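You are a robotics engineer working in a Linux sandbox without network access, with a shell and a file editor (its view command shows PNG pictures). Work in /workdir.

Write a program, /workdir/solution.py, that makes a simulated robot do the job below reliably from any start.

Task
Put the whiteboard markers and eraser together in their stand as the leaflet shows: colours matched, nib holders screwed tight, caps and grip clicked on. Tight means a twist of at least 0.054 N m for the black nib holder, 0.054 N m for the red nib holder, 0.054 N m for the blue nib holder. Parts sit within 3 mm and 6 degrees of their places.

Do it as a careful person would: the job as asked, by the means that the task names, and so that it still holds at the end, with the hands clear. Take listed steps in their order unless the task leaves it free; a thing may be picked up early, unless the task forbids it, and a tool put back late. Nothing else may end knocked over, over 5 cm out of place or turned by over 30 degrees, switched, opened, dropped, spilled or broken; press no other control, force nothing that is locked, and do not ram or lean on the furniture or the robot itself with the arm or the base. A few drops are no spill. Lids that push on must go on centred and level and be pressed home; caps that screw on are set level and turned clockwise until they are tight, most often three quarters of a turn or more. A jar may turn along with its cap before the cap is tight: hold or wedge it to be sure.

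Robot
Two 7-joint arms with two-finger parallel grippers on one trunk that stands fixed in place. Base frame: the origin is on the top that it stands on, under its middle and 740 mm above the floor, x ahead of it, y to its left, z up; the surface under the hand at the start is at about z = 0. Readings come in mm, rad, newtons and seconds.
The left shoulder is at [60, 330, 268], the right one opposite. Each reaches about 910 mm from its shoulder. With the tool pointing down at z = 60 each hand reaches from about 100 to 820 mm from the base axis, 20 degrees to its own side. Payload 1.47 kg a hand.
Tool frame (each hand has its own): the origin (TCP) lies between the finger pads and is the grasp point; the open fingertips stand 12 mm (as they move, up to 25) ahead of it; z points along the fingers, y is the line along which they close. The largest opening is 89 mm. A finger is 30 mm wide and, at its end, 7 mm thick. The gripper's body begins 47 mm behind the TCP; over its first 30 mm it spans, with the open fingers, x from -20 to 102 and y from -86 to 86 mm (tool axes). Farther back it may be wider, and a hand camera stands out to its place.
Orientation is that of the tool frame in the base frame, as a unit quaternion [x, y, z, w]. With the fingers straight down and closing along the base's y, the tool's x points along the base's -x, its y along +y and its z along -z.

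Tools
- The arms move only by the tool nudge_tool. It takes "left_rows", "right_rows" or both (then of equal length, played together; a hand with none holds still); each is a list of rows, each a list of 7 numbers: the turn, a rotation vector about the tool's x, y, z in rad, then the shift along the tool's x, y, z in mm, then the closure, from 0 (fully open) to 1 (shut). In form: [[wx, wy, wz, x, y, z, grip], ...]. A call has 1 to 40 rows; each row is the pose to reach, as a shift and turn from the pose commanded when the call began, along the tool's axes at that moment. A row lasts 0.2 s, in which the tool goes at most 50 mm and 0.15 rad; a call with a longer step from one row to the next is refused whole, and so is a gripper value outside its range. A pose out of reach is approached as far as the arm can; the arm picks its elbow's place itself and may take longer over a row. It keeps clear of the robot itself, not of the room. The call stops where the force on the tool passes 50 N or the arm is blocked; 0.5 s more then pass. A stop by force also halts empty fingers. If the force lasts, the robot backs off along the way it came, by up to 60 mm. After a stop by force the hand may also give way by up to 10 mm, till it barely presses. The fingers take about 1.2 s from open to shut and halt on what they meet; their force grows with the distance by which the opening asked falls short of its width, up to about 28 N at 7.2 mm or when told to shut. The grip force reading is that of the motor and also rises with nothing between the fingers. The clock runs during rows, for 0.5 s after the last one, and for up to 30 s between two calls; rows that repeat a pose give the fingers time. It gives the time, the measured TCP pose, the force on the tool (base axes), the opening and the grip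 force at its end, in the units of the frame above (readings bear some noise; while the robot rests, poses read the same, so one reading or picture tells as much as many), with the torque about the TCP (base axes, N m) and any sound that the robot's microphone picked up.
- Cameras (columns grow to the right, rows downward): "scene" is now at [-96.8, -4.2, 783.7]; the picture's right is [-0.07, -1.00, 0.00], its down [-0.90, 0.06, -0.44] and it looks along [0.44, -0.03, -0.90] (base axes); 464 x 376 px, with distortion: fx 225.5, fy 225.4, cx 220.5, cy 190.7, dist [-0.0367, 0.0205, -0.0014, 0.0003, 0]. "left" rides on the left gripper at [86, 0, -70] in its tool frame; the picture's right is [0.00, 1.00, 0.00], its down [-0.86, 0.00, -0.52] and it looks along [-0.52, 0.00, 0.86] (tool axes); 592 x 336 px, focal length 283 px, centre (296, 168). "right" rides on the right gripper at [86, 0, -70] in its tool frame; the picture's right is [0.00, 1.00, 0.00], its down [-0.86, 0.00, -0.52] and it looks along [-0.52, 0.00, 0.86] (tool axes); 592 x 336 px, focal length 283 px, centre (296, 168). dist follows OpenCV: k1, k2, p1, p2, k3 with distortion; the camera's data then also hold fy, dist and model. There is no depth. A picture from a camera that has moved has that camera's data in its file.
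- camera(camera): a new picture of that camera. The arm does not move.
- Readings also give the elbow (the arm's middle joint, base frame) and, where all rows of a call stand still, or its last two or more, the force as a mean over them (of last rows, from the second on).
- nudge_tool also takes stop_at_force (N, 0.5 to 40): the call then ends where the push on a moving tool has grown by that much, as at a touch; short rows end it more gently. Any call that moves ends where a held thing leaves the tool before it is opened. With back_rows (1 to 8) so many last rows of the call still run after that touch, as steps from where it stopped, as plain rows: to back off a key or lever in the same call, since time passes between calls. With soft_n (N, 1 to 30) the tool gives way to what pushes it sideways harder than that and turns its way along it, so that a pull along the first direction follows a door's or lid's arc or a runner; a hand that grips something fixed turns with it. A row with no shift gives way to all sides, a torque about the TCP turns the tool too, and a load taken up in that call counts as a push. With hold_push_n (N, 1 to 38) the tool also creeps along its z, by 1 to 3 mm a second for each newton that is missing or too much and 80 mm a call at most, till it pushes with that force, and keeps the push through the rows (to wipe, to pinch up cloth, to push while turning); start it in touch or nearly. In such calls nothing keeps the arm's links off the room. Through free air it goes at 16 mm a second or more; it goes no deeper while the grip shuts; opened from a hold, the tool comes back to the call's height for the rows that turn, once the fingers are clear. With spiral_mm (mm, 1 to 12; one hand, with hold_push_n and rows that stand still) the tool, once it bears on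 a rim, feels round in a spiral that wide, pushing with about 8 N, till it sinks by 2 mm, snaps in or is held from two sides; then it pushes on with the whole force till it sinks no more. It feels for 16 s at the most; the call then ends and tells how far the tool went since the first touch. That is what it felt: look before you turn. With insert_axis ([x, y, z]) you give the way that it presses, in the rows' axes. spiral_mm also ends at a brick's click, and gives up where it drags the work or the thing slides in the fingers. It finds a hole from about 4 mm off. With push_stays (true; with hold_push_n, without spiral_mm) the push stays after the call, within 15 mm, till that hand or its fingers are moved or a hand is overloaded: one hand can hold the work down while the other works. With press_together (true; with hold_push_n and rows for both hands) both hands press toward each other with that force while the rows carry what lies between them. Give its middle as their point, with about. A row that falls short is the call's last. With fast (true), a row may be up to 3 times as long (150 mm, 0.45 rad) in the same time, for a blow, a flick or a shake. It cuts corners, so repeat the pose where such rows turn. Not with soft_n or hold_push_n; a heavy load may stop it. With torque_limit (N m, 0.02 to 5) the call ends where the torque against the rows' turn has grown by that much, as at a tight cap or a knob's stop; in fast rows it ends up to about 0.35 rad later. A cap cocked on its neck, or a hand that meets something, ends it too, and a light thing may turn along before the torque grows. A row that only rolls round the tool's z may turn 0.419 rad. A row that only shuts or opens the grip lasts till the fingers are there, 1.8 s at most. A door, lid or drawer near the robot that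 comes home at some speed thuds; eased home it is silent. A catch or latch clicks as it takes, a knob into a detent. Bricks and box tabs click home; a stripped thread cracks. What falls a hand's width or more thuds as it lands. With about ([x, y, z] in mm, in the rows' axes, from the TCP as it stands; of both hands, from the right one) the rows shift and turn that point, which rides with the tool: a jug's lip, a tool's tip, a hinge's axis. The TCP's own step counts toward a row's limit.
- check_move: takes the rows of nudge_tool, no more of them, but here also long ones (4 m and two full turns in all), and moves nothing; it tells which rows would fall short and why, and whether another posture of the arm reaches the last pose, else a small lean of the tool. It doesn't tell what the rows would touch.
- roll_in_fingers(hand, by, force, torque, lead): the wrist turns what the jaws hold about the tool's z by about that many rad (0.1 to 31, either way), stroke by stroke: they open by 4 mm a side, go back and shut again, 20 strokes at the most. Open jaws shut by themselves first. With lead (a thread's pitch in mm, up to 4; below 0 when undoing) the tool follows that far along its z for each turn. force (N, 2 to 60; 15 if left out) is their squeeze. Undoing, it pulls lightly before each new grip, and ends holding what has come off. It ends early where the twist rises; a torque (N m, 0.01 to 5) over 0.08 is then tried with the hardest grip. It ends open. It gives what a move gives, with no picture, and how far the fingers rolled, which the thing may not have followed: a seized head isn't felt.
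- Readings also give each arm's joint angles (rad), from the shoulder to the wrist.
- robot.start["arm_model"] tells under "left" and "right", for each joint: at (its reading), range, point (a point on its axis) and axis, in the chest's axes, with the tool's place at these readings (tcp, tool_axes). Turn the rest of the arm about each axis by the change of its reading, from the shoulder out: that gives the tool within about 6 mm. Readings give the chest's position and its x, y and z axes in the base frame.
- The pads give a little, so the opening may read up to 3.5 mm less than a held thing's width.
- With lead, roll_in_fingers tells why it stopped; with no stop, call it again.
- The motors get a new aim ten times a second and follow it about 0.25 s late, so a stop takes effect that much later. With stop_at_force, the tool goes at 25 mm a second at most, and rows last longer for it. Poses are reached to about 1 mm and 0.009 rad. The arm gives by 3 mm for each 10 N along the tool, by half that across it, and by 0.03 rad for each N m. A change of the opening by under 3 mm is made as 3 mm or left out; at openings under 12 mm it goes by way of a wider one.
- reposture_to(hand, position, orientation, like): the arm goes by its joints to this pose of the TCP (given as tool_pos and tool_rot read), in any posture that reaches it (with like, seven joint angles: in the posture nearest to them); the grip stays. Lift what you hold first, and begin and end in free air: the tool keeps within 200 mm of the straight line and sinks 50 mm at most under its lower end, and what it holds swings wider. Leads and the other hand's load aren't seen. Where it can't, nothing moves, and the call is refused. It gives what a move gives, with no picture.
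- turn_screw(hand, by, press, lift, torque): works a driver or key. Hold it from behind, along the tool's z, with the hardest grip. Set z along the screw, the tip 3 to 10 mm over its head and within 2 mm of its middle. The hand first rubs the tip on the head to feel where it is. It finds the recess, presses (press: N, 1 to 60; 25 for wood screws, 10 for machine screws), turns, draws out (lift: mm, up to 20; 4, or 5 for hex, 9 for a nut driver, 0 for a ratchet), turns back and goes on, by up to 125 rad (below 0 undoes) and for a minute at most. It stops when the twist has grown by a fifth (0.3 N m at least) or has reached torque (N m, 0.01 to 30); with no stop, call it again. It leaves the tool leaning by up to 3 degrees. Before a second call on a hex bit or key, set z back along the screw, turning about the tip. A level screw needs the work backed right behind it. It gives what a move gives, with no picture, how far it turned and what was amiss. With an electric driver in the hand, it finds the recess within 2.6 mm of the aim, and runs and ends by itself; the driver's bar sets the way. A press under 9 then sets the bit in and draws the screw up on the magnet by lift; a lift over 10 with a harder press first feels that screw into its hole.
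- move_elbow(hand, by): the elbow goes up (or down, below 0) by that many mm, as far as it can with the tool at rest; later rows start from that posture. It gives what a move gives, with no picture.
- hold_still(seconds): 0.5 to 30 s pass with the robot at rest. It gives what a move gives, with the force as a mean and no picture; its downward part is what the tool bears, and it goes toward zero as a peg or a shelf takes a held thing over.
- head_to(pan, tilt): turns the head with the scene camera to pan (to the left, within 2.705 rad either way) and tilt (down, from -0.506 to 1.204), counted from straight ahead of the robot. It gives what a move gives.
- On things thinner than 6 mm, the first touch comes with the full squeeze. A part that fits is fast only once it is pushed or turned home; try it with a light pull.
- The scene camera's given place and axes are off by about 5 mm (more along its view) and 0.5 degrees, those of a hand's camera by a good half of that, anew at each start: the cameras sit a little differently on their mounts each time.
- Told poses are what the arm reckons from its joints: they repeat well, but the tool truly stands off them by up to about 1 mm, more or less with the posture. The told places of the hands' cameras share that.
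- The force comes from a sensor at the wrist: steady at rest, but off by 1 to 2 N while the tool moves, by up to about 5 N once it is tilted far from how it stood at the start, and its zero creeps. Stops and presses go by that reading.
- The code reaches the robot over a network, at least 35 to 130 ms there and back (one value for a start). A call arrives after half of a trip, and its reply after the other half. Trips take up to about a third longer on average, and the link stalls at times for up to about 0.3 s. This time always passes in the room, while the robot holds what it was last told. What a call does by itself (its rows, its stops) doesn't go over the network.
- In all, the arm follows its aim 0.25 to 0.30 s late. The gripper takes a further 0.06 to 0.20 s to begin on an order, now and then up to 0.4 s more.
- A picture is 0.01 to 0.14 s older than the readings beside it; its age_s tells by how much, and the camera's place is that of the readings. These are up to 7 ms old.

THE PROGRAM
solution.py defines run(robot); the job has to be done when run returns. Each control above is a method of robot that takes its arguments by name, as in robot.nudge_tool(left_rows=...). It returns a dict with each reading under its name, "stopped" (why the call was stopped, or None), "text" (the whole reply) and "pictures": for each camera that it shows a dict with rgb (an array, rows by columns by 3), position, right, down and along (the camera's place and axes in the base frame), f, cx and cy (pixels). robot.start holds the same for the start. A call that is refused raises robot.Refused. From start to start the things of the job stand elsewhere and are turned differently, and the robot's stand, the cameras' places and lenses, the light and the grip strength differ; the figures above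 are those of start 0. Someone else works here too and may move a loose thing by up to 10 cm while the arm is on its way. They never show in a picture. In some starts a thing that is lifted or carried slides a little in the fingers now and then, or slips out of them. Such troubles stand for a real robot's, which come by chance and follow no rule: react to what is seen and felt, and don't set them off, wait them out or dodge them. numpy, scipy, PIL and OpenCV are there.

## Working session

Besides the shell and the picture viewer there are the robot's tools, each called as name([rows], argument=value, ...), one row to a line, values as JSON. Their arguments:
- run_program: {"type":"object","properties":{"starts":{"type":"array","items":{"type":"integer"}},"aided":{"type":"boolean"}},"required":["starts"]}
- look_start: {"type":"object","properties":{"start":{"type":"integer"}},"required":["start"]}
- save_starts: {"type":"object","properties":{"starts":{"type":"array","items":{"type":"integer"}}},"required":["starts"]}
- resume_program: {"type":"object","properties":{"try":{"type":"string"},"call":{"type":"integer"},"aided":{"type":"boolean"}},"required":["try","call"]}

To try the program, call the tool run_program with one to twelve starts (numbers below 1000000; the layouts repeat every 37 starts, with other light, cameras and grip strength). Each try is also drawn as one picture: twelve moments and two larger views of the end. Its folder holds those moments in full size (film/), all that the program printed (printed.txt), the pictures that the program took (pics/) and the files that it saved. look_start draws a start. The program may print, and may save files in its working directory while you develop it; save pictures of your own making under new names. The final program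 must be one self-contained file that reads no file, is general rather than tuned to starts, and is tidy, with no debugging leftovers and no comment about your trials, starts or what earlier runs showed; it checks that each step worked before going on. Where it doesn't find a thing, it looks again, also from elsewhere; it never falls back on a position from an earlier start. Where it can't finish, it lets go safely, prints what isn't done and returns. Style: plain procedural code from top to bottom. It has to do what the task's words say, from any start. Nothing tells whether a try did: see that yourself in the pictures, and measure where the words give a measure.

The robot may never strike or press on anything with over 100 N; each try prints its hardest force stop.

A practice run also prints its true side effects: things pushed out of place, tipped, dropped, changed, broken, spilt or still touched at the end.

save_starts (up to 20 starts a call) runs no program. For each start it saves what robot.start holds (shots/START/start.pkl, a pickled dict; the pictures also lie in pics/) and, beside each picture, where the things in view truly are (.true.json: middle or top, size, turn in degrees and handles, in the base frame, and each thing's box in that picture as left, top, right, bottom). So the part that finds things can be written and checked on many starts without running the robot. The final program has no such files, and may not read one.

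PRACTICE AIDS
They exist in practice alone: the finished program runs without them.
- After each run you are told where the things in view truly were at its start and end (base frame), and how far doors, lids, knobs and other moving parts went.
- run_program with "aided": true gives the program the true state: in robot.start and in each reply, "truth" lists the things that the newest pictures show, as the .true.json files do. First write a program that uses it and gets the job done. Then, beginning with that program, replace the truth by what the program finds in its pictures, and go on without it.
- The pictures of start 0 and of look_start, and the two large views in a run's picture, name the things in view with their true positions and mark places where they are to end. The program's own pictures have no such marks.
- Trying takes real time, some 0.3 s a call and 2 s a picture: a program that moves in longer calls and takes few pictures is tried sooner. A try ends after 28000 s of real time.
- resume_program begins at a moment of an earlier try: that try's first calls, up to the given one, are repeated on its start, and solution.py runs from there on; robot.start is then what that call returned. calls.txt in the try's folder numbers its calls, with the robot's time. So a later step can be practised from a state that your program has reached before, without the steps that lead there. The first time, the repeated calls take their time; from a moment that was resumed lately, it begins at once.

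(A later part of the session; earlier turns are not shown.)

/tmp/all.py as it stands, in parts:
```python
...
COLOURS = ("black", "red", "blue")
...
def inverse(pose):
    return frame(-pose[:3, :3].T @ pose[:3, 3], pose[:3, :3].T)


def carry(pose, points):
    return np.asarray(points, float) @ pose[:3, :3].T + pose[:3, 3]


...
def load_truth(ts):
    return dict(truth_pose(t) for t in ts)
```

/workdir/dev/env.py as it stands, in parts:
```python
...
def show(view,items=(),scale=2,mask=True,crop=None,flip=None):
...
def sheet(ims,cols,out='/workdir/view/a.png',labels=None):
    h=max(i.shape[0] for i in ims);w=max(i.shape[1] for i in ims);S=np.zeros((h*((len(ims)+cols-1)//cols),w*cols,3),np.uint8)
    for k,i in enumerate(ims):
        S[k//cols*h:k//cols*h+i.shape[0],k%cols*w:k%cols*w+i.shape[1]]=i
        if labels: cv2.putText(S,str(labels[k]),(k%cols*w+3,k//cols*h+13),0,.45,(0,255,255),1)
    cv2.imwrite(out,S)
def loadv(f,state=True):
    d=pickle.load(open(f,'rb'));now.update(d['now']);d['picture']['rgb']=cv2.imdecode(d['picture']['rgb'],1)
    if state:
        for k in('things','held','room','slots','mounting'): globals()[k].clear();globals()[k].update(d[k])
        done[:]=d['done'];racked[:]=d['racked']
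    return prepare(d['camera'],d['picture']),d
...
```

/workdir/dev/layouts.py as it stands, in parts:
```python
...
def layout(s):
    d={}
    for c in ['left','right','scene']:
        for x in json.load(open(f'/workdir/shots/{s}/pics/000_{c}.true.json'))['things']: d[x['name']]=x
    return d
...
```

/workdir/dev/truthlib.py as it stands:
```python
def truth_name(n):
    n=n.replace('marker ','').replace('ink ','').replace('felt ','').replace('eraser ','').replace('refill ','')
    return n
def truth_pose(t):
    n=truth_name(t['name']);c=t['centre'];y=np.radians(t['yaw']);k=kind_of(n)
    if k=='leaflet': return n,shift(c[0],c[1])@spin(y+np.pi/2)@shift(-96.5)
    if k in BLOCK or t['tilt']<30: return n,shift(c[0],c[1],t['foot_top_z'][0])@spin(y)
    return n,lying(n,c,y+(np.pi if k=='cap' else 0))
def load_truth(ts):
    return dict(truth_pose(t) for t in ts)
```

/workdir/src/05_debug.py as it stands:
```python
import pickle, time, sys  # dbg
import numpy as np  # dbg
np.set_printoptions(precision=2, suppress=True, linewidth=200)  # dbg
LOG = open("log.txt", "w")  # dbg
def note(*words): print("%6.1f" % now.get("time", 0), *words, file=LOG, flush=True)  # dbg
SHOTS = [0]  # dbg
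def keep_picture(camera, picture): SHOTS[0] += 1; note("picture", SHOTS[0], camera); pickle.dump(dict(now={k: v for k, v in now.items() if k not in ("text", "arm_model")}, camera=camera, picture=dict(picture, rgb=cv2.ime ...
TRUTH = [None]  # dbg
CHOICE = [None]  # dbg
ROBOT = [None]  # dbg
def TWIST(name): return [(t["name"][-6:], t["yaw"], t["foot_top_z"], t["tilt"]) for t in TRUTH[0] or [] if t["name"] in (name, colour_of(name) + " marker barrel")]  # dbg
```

View /workdir/start0/pics/000_scene.png

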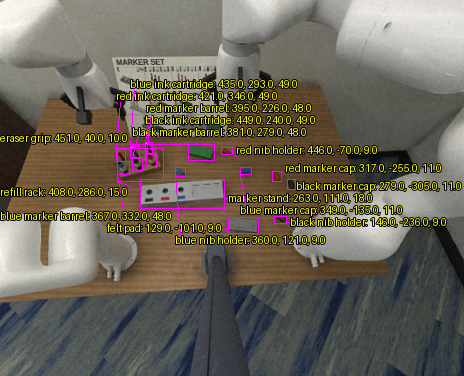

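```bash
cd /workdir; cat > dev/t_sheet.py <<'E'
exec(open('/workdir/dev/env.py').read())
run=sys.argv[1]; ids=eval(sys.argv[2]); sc=float(sys.argv[3]); cols=int(sys.argv[4])
ims=[]
for i in ids:
    v,d=loadv(glob.glob(f'/workdir/runs/{run}*')[0]+f'/v{i:03d}.pkl')
    ims.append(show(v,[],sc,mask=len(sys.argv)>5))
sheet(ims,cols,labels=list(ids))
E
python3 dev/t_sheet.py 018 "range(1,25)" 0.7 4; grep -v "bear\|hard\|turned\|stroke" runs/018_start2/log.txt | cut -c1-170 | head -90
```

```text
   0.0 calibrate left 0.94 [0.13 0.36 1.04]
   0.0 calibrate right 0.96 [ 3.77 -1.62  3.8 ]
   0.0 leaflet 0.76
   0.0 find 16 stand spot [325.   0.  10.] unseen 1710
   9.6 picture 1 right
   9.6 find 5 black nib holder spot [250.  50.  10.] unseen 1470
   9.6 find 5 black nib holder spot [ 225. -100.   10.] unseen 1462
  11.9 picture 2 right
  11.9 ===== black barrel
  11.9 plan black barrel right (0.45, np.float64(0.47), np.float64(0.1))
  22.1 picture 3 right
  29.4 gripped black barrel right 20.9 [0.19 0.34 0.56] [0.2 0.  0.3]
  37.7 picture 4 right
  40.5 gate black barrel [ 0.22 -0.36  0.26] [-0.1 -0.2 -0.2]
  42.1 down black barrel [ 0.22  0.14 24.46] [0.5 0.1 0. ] 20.9
  49.9 picture 5 right
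  49.9 ===== red barrel
  49.9 plan red barrel right (0.0, np.float64(0.45), np.float64(0.08))
  54.2 picture 6 right
  61.7 gripped red barrel right 20.3 [ 0.3  0.5 -0.3] [-0.1  0.2 -0.3]
  69.5 picture 7 right
  71.5 gate red barrel [-0.04  0.17  0.1 ] [ 0.4  0.2 -0.6]
  73.1 down red barrel [ 0.16  0.37 26.5 ] [ 0.1 -0.2  0.2] 20.3
  91.9 spiral red barrel [ 0.26 -3.63 -0.4 ] [-2.7  4.9  6.2] ght joints allow a turn about the tool's z of: [3.316, -4.014] the right tool went since the first touch: [-
  98.0 picture 8 right
  98.0 ===== blue barrel
  98.0 plan blue barrel left (0.0, np.float64(0.94), np.float64(0.34))
 117.8 picture 9 left
 122.7 gripped blue barrel left 20.9 [0.3 0.  0.4] [ 0.1 -0.2  0. ]
 131.3 picture 10 left
 134.1 gate blue barrel [-0.18  0.49 -0.1 ] [ 0.2 -0.3 -0.2]
 135.7 down blue barrel [ 0.12 -0.31 27.2 ] [ 0.   0.1 -0.2] 20.9
 154.4 spiral blue barrel [-1.68  1.09 -0.2 ] [ 2.6 -4.3  8.3] left joints allow a turn about the tool's z of: [2.269, -4.712] the left tool went since the first touch: [
 161.6 picture 11 left
 161.6 ===== black cartridge
 161.6 plan black cartridge right (0.0, np.float64(0.57), np.float64(0.42))
 182.7 picture 12 right
 187.8 gripped black cartridge right 12.1 [ 0.2  -0.1   0.16] [0.4 0.  0.1]
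 193.5 picture 13 right
 196.3 gate black cartridge [ 0.39 -0.55 -0.34] [ 0.3  0.4 -0.5]
 203.1 down black cartridge [-0.21  0.05 -0.54] [ 0.3 -0.2  0.3] 12.1
 207.1 picture 14 right
 207.1 ===== red cartridge
 207.1 plan red cartridge left (0.0, np.float64(0.43), np.float64(0.57))
 222.9 picture 15 left
 227.8 gripped red cartridge left 12.1 [ 0.3   0.4  -0.14] [-0.1 -0.1  0.1]
 234.6 picture 16 left
 237.4 gate red cartridge [-0.34  0.37  0.26] [ 0.1 -0.1 -0.2]
 244.4 down red cartridge [-0.94 -0.03 -1.54] [0.2 0.1 0.6] 12.1
 248.4 picture 17 left
 248.4 ===== blue cartridge
 248.4 plan blue cartridge left (0.0, np.float64(0.49), np.float64(0.33))
 251.7 picture 18 left
 257.4 gripped blue cartridge left 12.1 [ 0.5  -0.1  -0.24] [ 0.1 -0.1  0. ]
 265.5 picture 19 left
 268.3 gate blue cartridge [-0.18 -0.31  0.36] [ 0.3 -0.2 -0.3]
 269.8 down blue cartridge [ 0.42 -0.81 69.46] [0.  0.1 0.7] 12.1
 282.6 picture 20 left
 282.6 ===== black nib holder
 282.6 plan black nib holder right (0.8, np.float64(1.29), np.float64(0.37))
 297.8 picture 21 right
 302.9 gripped black nib holder right 20.9 [ 0.39 -0.13 -0.28] [ 0.3 -0.5 -0.4]
 313.8 picture 22 right
 316.6 gate black nib holder [ 0.27  0.84 -0.22] [-0.4 -1.3 -0.1]
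 318.7 down black nib holder [-0.43 -0.16  0.28] [0.2 0.3 0.6] 20.9
 321.7 picture 23 right
 328.9 picture 24 right
 481.9 ===== red nib holder
 481.9 plan red nib holder right (0.2, np.float64(0.55), np.float64(0.9))
 488.1 picture 25 right
 493.3 gripped red nib holder right 21.2 [0.22 0.15 0.09] [-0.5  0.4  0.2]
 504.1 picture 26 right
 506.9 gate red nib holder [0.52 0.82 0.03] [ 0.6  0.5 -0.2]
 509.0 down red nib holder [-0.28 -0.28  0.03] [0.2 0.1 0.9] 20.9
 512.0 picture 27 right
 519.6 picture 28 right
 687.3 ===== blue nib holder
 687.3 plan blue nib holder right (0.0, np.float64(0.49), np.float64(0.66))
 694.1 picture 29 right
 701.8 gripped blue nib holder right 20.9 [-0.49  0.42  0.29] [ 0.2 -1.   0.6]
 712.1 picture 30 right
 714.9 gate blue nib holder [-0.18 -0.41 -0.12] [ 0.7 -0.2  0.1]
 716.7 down blue nib holder [-0.28  0.59 -0.52] [-0.8  0.2  0. ] 20.9
 719.7 picture 31 right
 727.1 picture 32 right
 888.9 ===== black cap
 892.4 picture 33 right
 892.4 plan black cap right (0.0, np.float64(0.36), np.float64(0.57))
 896.0 picture 34 right
 901.0 gripped black cap right 20.9 [-0.08 -0.04 -0.31] [0.8 0.6 0.6]
```

View /workdir/view/a.png

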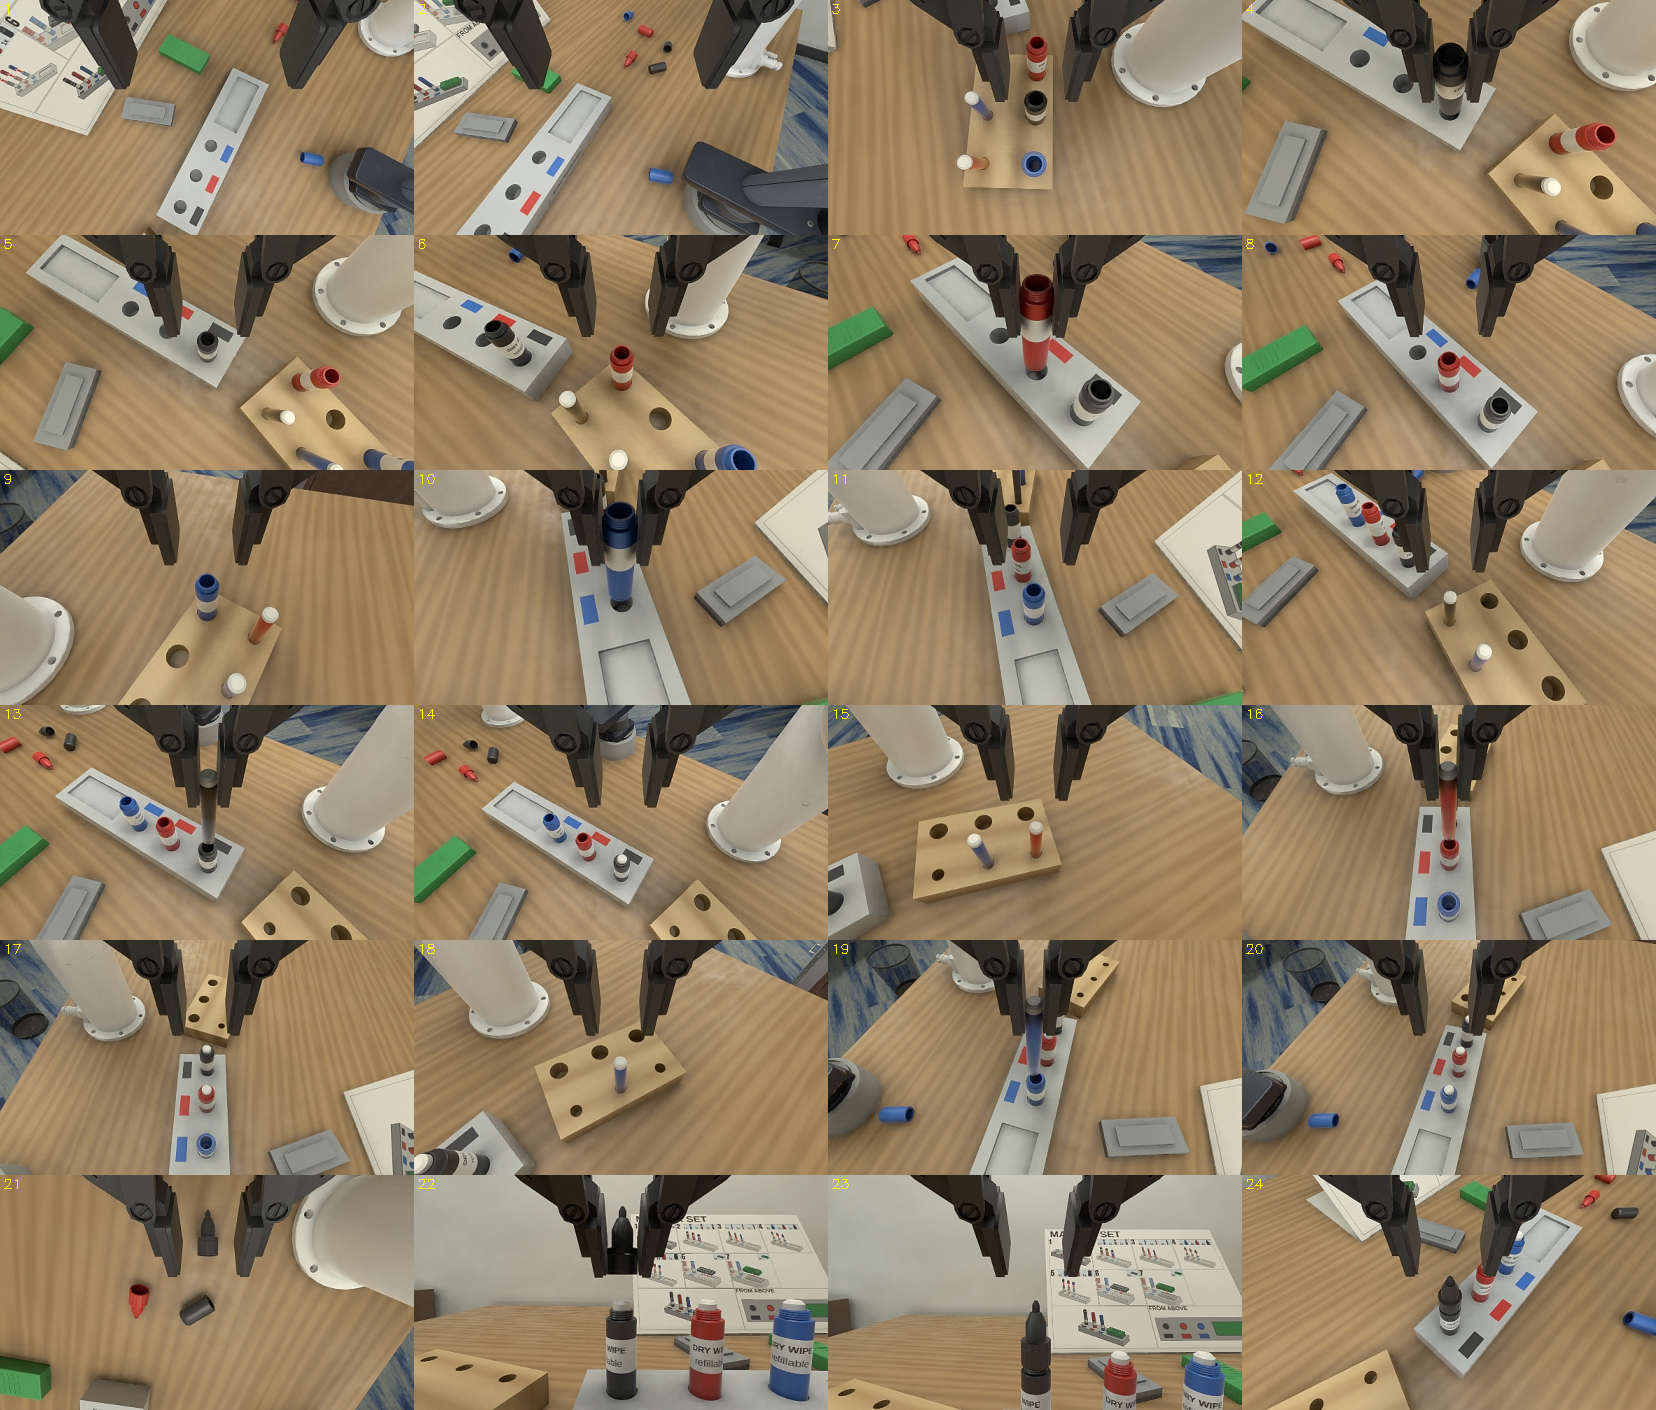

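```bash
cd /workdir; python3 dev/t_sheet.py 018 "[25,26,27,28,29,30,31,32,33,34,35,36,37,42,43,44,45,46,47,48,61,62,63,64,65,66,67]" 0.7 4
```

```text
(no output)
```

View /workdir/view/a.png

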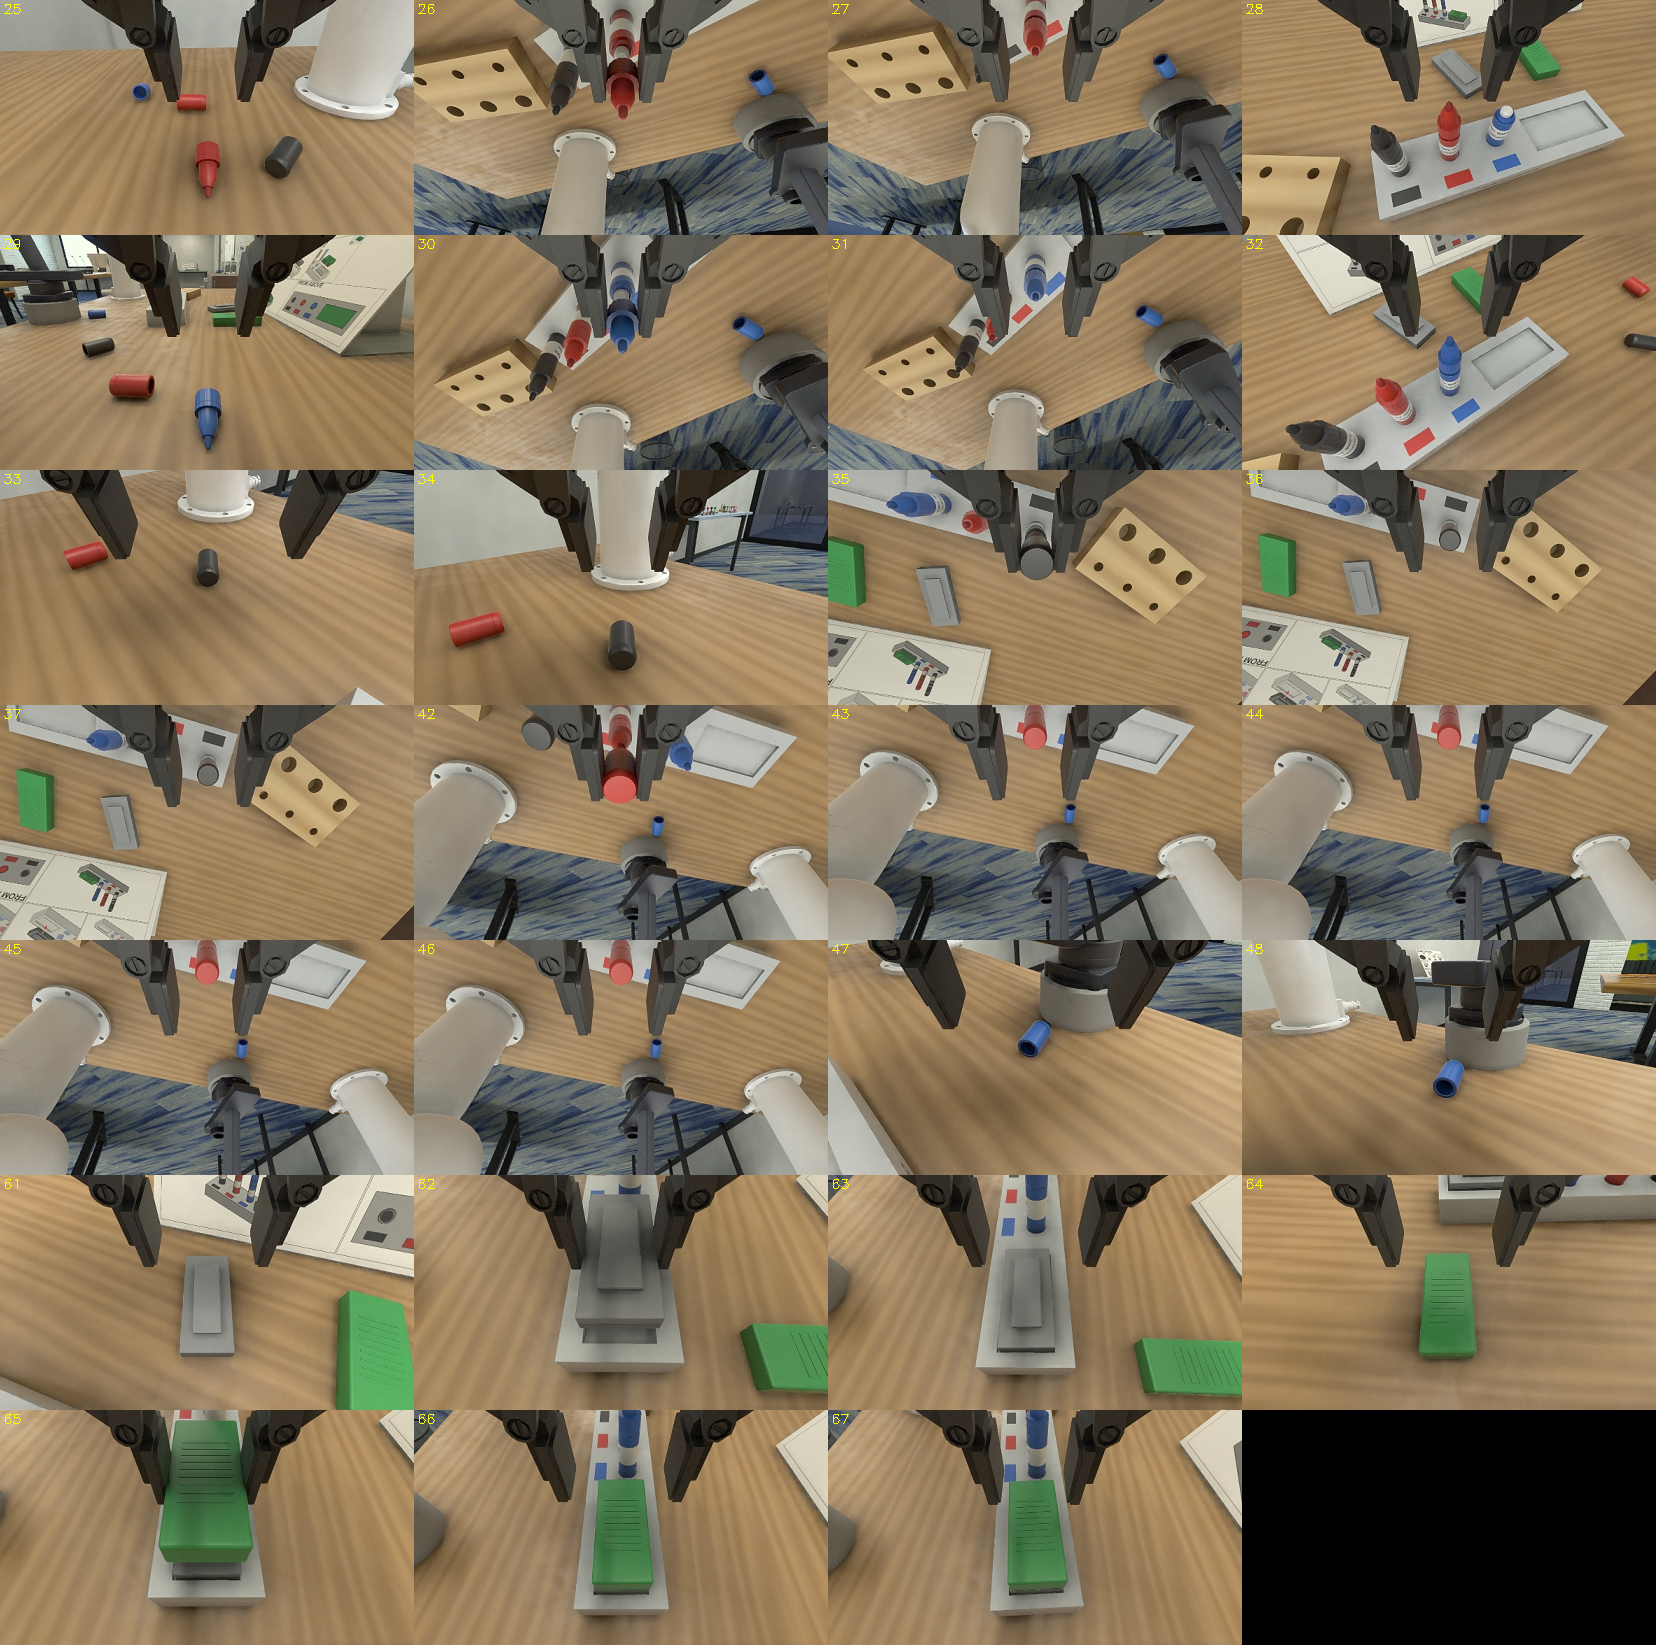

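```bash
cd /workdir; awk '$1>328 && $1<483' runs/018_start2/log.txt | cut -c1-200 | sed -n '1,12p;44,90p'; grep -n "off the way\|no way\|refused\|not arrived" runs/018_start2/log.txt | cut -c1-220 | head
```

```text
 328.9 picture 24 right
 338.1 stroke black nib holder right 0.0 14.4 [-0.3 -0.1  0.2] [ 0.87  0.43  0.39  1.77 -0.19  0.97 -1.02] [('barrel', -147.0, [8.0, 94.0], 0), ('holder', 176.0, [93.0, 137.0], 0)]
 340.1    turned [0.79 1.05 6.  ] [ 0.1 -0.6  5.5] [-0.16, -0.03, 0.0]
 340.9    bear 0 [0.7 0.8 3.4] [ 0.09 -0.25 -1.2 ] []
 341.7    bear 0 [0.7 0.9 1. ] [ 0.19 -0.05 -1.1 ] []
 348.4 stroke black nib holder right 2.4 14.4 [0.1 0.  0. ] [ 0.83  0.44  0.44  1.77 -0.23  0.98 -1.  ] [('barrel', -155.0, [8.0, 94.0], 0), ('holder', 39.0, [92.0, 136.0], 1)]
 350.4    turned [0.89 1.25 5.7 ] [-1.3 -2.   5.9] [-0.16, 0.05, 0.0]
 351.3    bear 0 [ 0.4 -0.4  2. ] [ 0.59 -0.45 -0.89] []
 352.1    bear 0 [0.2 0.1 0.5] [ 0.69 -0.35 -0.89] []
 359.1 stroke black nib holder right 4.8 14.0 [-0.1  0.   0. ] [ 0.79  0.45  0.48  1.76 -0.25  0.99 -0.98] [('barrel', -165.0, [8.0, 94.0], 0), ('holder', -100.0, [92.0, 136.0], 0)]
 361.1    turned [0.19 0.55 5.4 ] [ 0.2 -0.6  5.4] [-0.18, -0.06, 0.01]
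 361.9    bear 0 [0.1 0.6 1.8] [ 0.29 -0.15 -0.78] []
 430.7    hard [ 0.49  0.55 -4.21] [-0.6 -1.  34.3] [-0.17, 0.06, 0.05] 0.01
 431.9    hard [ 0.69  0.45 -4.21] [-0.8 -1.3 34.5] [-0.16, 0.05, 0.06] 0.01
 433.1    hard [ 0.29  0.55 -4.21] [-0.5 -1.3 33.8] [-0.14, 0.03, 0.06] 0.01
 434.3    hard [ 0.89 -0.05 -4.21] [-1.3 -0.9 33.6] [-0.21, -0.03, 0.05] 0.01
 435.5    hard [ 1.09 -0.05 -4.21] [-0.4 -1.4 32.8] [-0.1, -0.02, 0.06] 0.01
 436.3    bear 35 [-0.4 -0.8 32.1] [ 0.09  0.45 -4.41] []
 437.1    bear 35 [ 0.   0.1 36.3] [-0.11  0.15 -4.61] []
 438.2    hard [ 0.09  0.65 -4.41] [-0.9 -0.6 36.7] [-0.08, -0.02, 0.07] 0.01
 439.1    bear 0 [ 0.7  1.9 27.7] [-0.31 -0.55 -4.11] []
 439.8    bear 0 [ 1.3  4.1 19. ] [-0.51 -1.55 -4.01] []
 440.6    bear 0 [ 2.   5.3 10.7] [-0.41 -1.55 -3.81] []
 441.4    bear 0 [1.3 4.9 3.8] [-0.51 -1.75 -3.51] []
 442.2    bear 0 [1.6 4.9 2.2] [-0.71 -1.85 -3.51] []
 443.0    bear 0 [0.9 2.6 1.9] [-0.51 -0.95 -3.51] []
 443.8    bear 0 [1.  2.8 0.4] [-0.51 -0.75 -3.41] []
 444.6    bear 0 [0.9 2.7 0.2] [-0.51 -0.65 -3.31] []
 445.4    bear 0 [1.5 1.7 0.6] [-0.51 -0.05 -3.41] []
 446.2    bear 0 [0.6 1.2 0.5] [-0.41  0.35 -3.51] []
 453.2 stroke black nib holder right 21.6 14.4 [-0.1  0.   0.1] [ 0.7   0.49  0.59  1.76 -0.32  0.99 -0.94] [('barrel', 56.0, [8.0, 94.0], 0), ('holder', 19.0, [88.0, 132.0], 0)]
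 454.0    bear 40 [-0.3 -0.3  4.4] [-0.21  0.95  0.1 ] []
 454.8    bear 40 [-0.6 -0.9 10.9] [ 0.39  1.25 -0.1 ] []
 455.6    bear 40 [-1.1 -0.3 14. ] [-0.01  0.95 -0.1 ] []
 456.4    bear 40 [-1.  -0.3 18.1] [ 0.09  0.85 -0.2 ] []
 457.1    bear 40 [-0.6 -0.5 23.4] [-0.11  1.15 -0.3 ] []
 457.9    bear 40 [-0.8 -0.2 24.9] [ 0.19  0.05 -2.2 ] []
 458.9    bear 40 [-0.9 -0.5 31.9] [-0.11  0.75 -3.6 ] []
 459.6    bear 40 [-0.2 -0.8 34.2] [-0.21  1.15 -3.6 ] []
 460.4    bear 40 [-1.1 -0.9 37.9] [-0.11  0.85 -3.7 ] []
 461.2    bear 40 [-1.2 -0.5 39. ] [-0.11  0.95 -3.7 ] []
 462.4    hard [ 0.39  1.05 -3.7 ] [-1.7 -0.1 38.7] [-0.07, -0.06, 0.06] 0.0
 463.6    hard [ 0.69  0.95 -3.6 ] [-0.6  0.3 38.5] [-0.15, -0.06, 0.05] 0.0
 464.8    hard [ 0.89  0.45 -3.6 ] [-0.9  0.1 37.5] [-0.03, -0.07, 0.06] 0.0
 465.6    bear 40 [-0.1 -0.2 37.7] [ 0.59  0.45 -3.8 ] []
 466.4    bear 40 [ 0.9  1.  39.7] [ 0.19  0.65 -3.6 ] []
 467.6    hard [-0.11  0.45 -3.6 ] [ 0.6  0.  41.3] [-0.13, -0.14, 0.04] 0.0
 469.0    hard [ 0.59  0.75 -3.6 ] [ 0.5  0.1 41.2] [-0.13, 0.02, 0.03] 0.0
 470.2    hard [ 0.49  0.05 -3.7 ] [ 0.6  0.  40.8] [0.0, -0.12, 0.09] 0.0
 471.4    hard [ 0.09  0.45 -3.7 ] [ 0.7 -0.7 40.9] [-0.03, -0.03, 0.08] 0.0
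 472.2    bear 0 [ 2.2  2.4 31.3] [ 0.49 -0.75 -3.6 ] []
 473.0    bear 0 [ 1.8  4.8 22.5] [ 0.49 -1.45 -3.6 ] []
 473.8    bear 0 [ 2.3  5.1 14.5] [ 0.09 -1.45 -3.4 ] []
 474.6    bear 0 [1.4 5.7 6.8] [ 0.09 -1.75 -3.1 ] []
 475.4    bear 0 [1.6 4.5 3.6] [-0.21 -1.45 -3.  ] []
 476.1    bear 0 [1.2 4.6 1. ] [-0.21 -1.45 -2.8 ] []
 476.9    bear 0 [0.  2.6 2.2] [-0.01 -0.35 -2.7 ] []
 477.7    bear 0 [ 0.7  2.9 -0.1] [-0.31 -0.25 -2.6 ] []
 478.5    bear 0 [0.1 2.7 0. ] [-0.11 -0.15 -2.6 ] []
457:1090.6 off the way right None [-0.68 -0.02  0.75  2.48  0.03  0.68 -0.59] [-0.18 -0.02  0.26  2.48  0.01  0.67 -0.58]
463:1105.1 off the way right None [-0.67 -0.03  0.74  2.48  0.03  0.68 -0.59] [-0.16 -0.02  0.24  2.48  0.01  0.67 -0.58]
468:1116.2 off the way right None [-0.87 -0.02  0.06  1.77  0.01  1.32 -0.62] [-0.55 -0.02 -0.25  1.77  0.    1.31 -0.61]
469:1117.6 off the way right None [-1.07  0.04 -0.12  1.66  0.    1.33 -0.6 ] [-0.75  0.04 -0.46  1.66  0.02  1.33 -0.61]
503:1213.9 off the way left None [-0.97  0.01  0.25  1.86  0.05  1.17 -0.66] [-0.67  0.01 -0.05  1.86  0.06  1.17 -0.66]
```

```bash
cd /workdir; python3 - <<'E'
exec(open('/workdir/dev/env.py').read())
import collections
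c=collections.Counter()
for s in range(37):
    T=load_truth(layout(s).values())
    if 'rack' not in T: c['norack']+=1; continue
    o=[]
    for k in('barrel','cartridge'):
        ps={h:carry(inverse(T['rack']),T[h+' '+k][:3,3]) for h in COLOURS if h+' '+k in T}
        o.append(tuple((h,int(round(p[0]/55)),int(round(p[1]/28))) for h,p in sorted(ps.items(),key=lambda x:x[1][0])))
    c[tuple(o)]+=1
    c['tilts',tuple(sorted((t['name'].split()[-1],round(t['tilt'],-1)) for t in layout(s).values() if 'cap' in t['name'] or 'nib' in t['name']))]+=1
for k,v in c.items(): print(v,k)
print(list(layout(2).values())[0])
E
```

```text
17 ((('blue', -1, -1), ('black', 0, -1), ('red', 1, -1)), (('red', -1, 1), ('blue', 0, 1), ('black', 1, 1)))
15 ('tilts', (('cap', 90), ('cap', 90), ('cap', 90), ('holder', 100), ('holder', 100), ('holder', 100)))
2 ('tilts', (('cap', 90), ('cap', 90), ('holder', 100), ('holder', 100), ('holder', 100)))
17 norack
2 ((('black', 0, -1), ('red', 1, -1)), (('blue', 0, 1), ('black', 1, 1)))
3 ('tilts', (('cap', 90), ('cap', 90), ('cap', 90), ('holder', 100), ('holder', 100)))
1 ((('black', 0, -1), ('red', 1, -1)), (('red', -1, 1), ('blue', 0, 1), ('black', 1, 1)))
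{'name': 'marker stand', 'centre': [262.0, 80.0, 18.0], 'size': [300.0, 76.0, 36.0], 'yaw': -87.0, 'tilt': 0, 'foot_top_z': [0.0, 36.0], 'box': [169, 176, 246, 197]}
```

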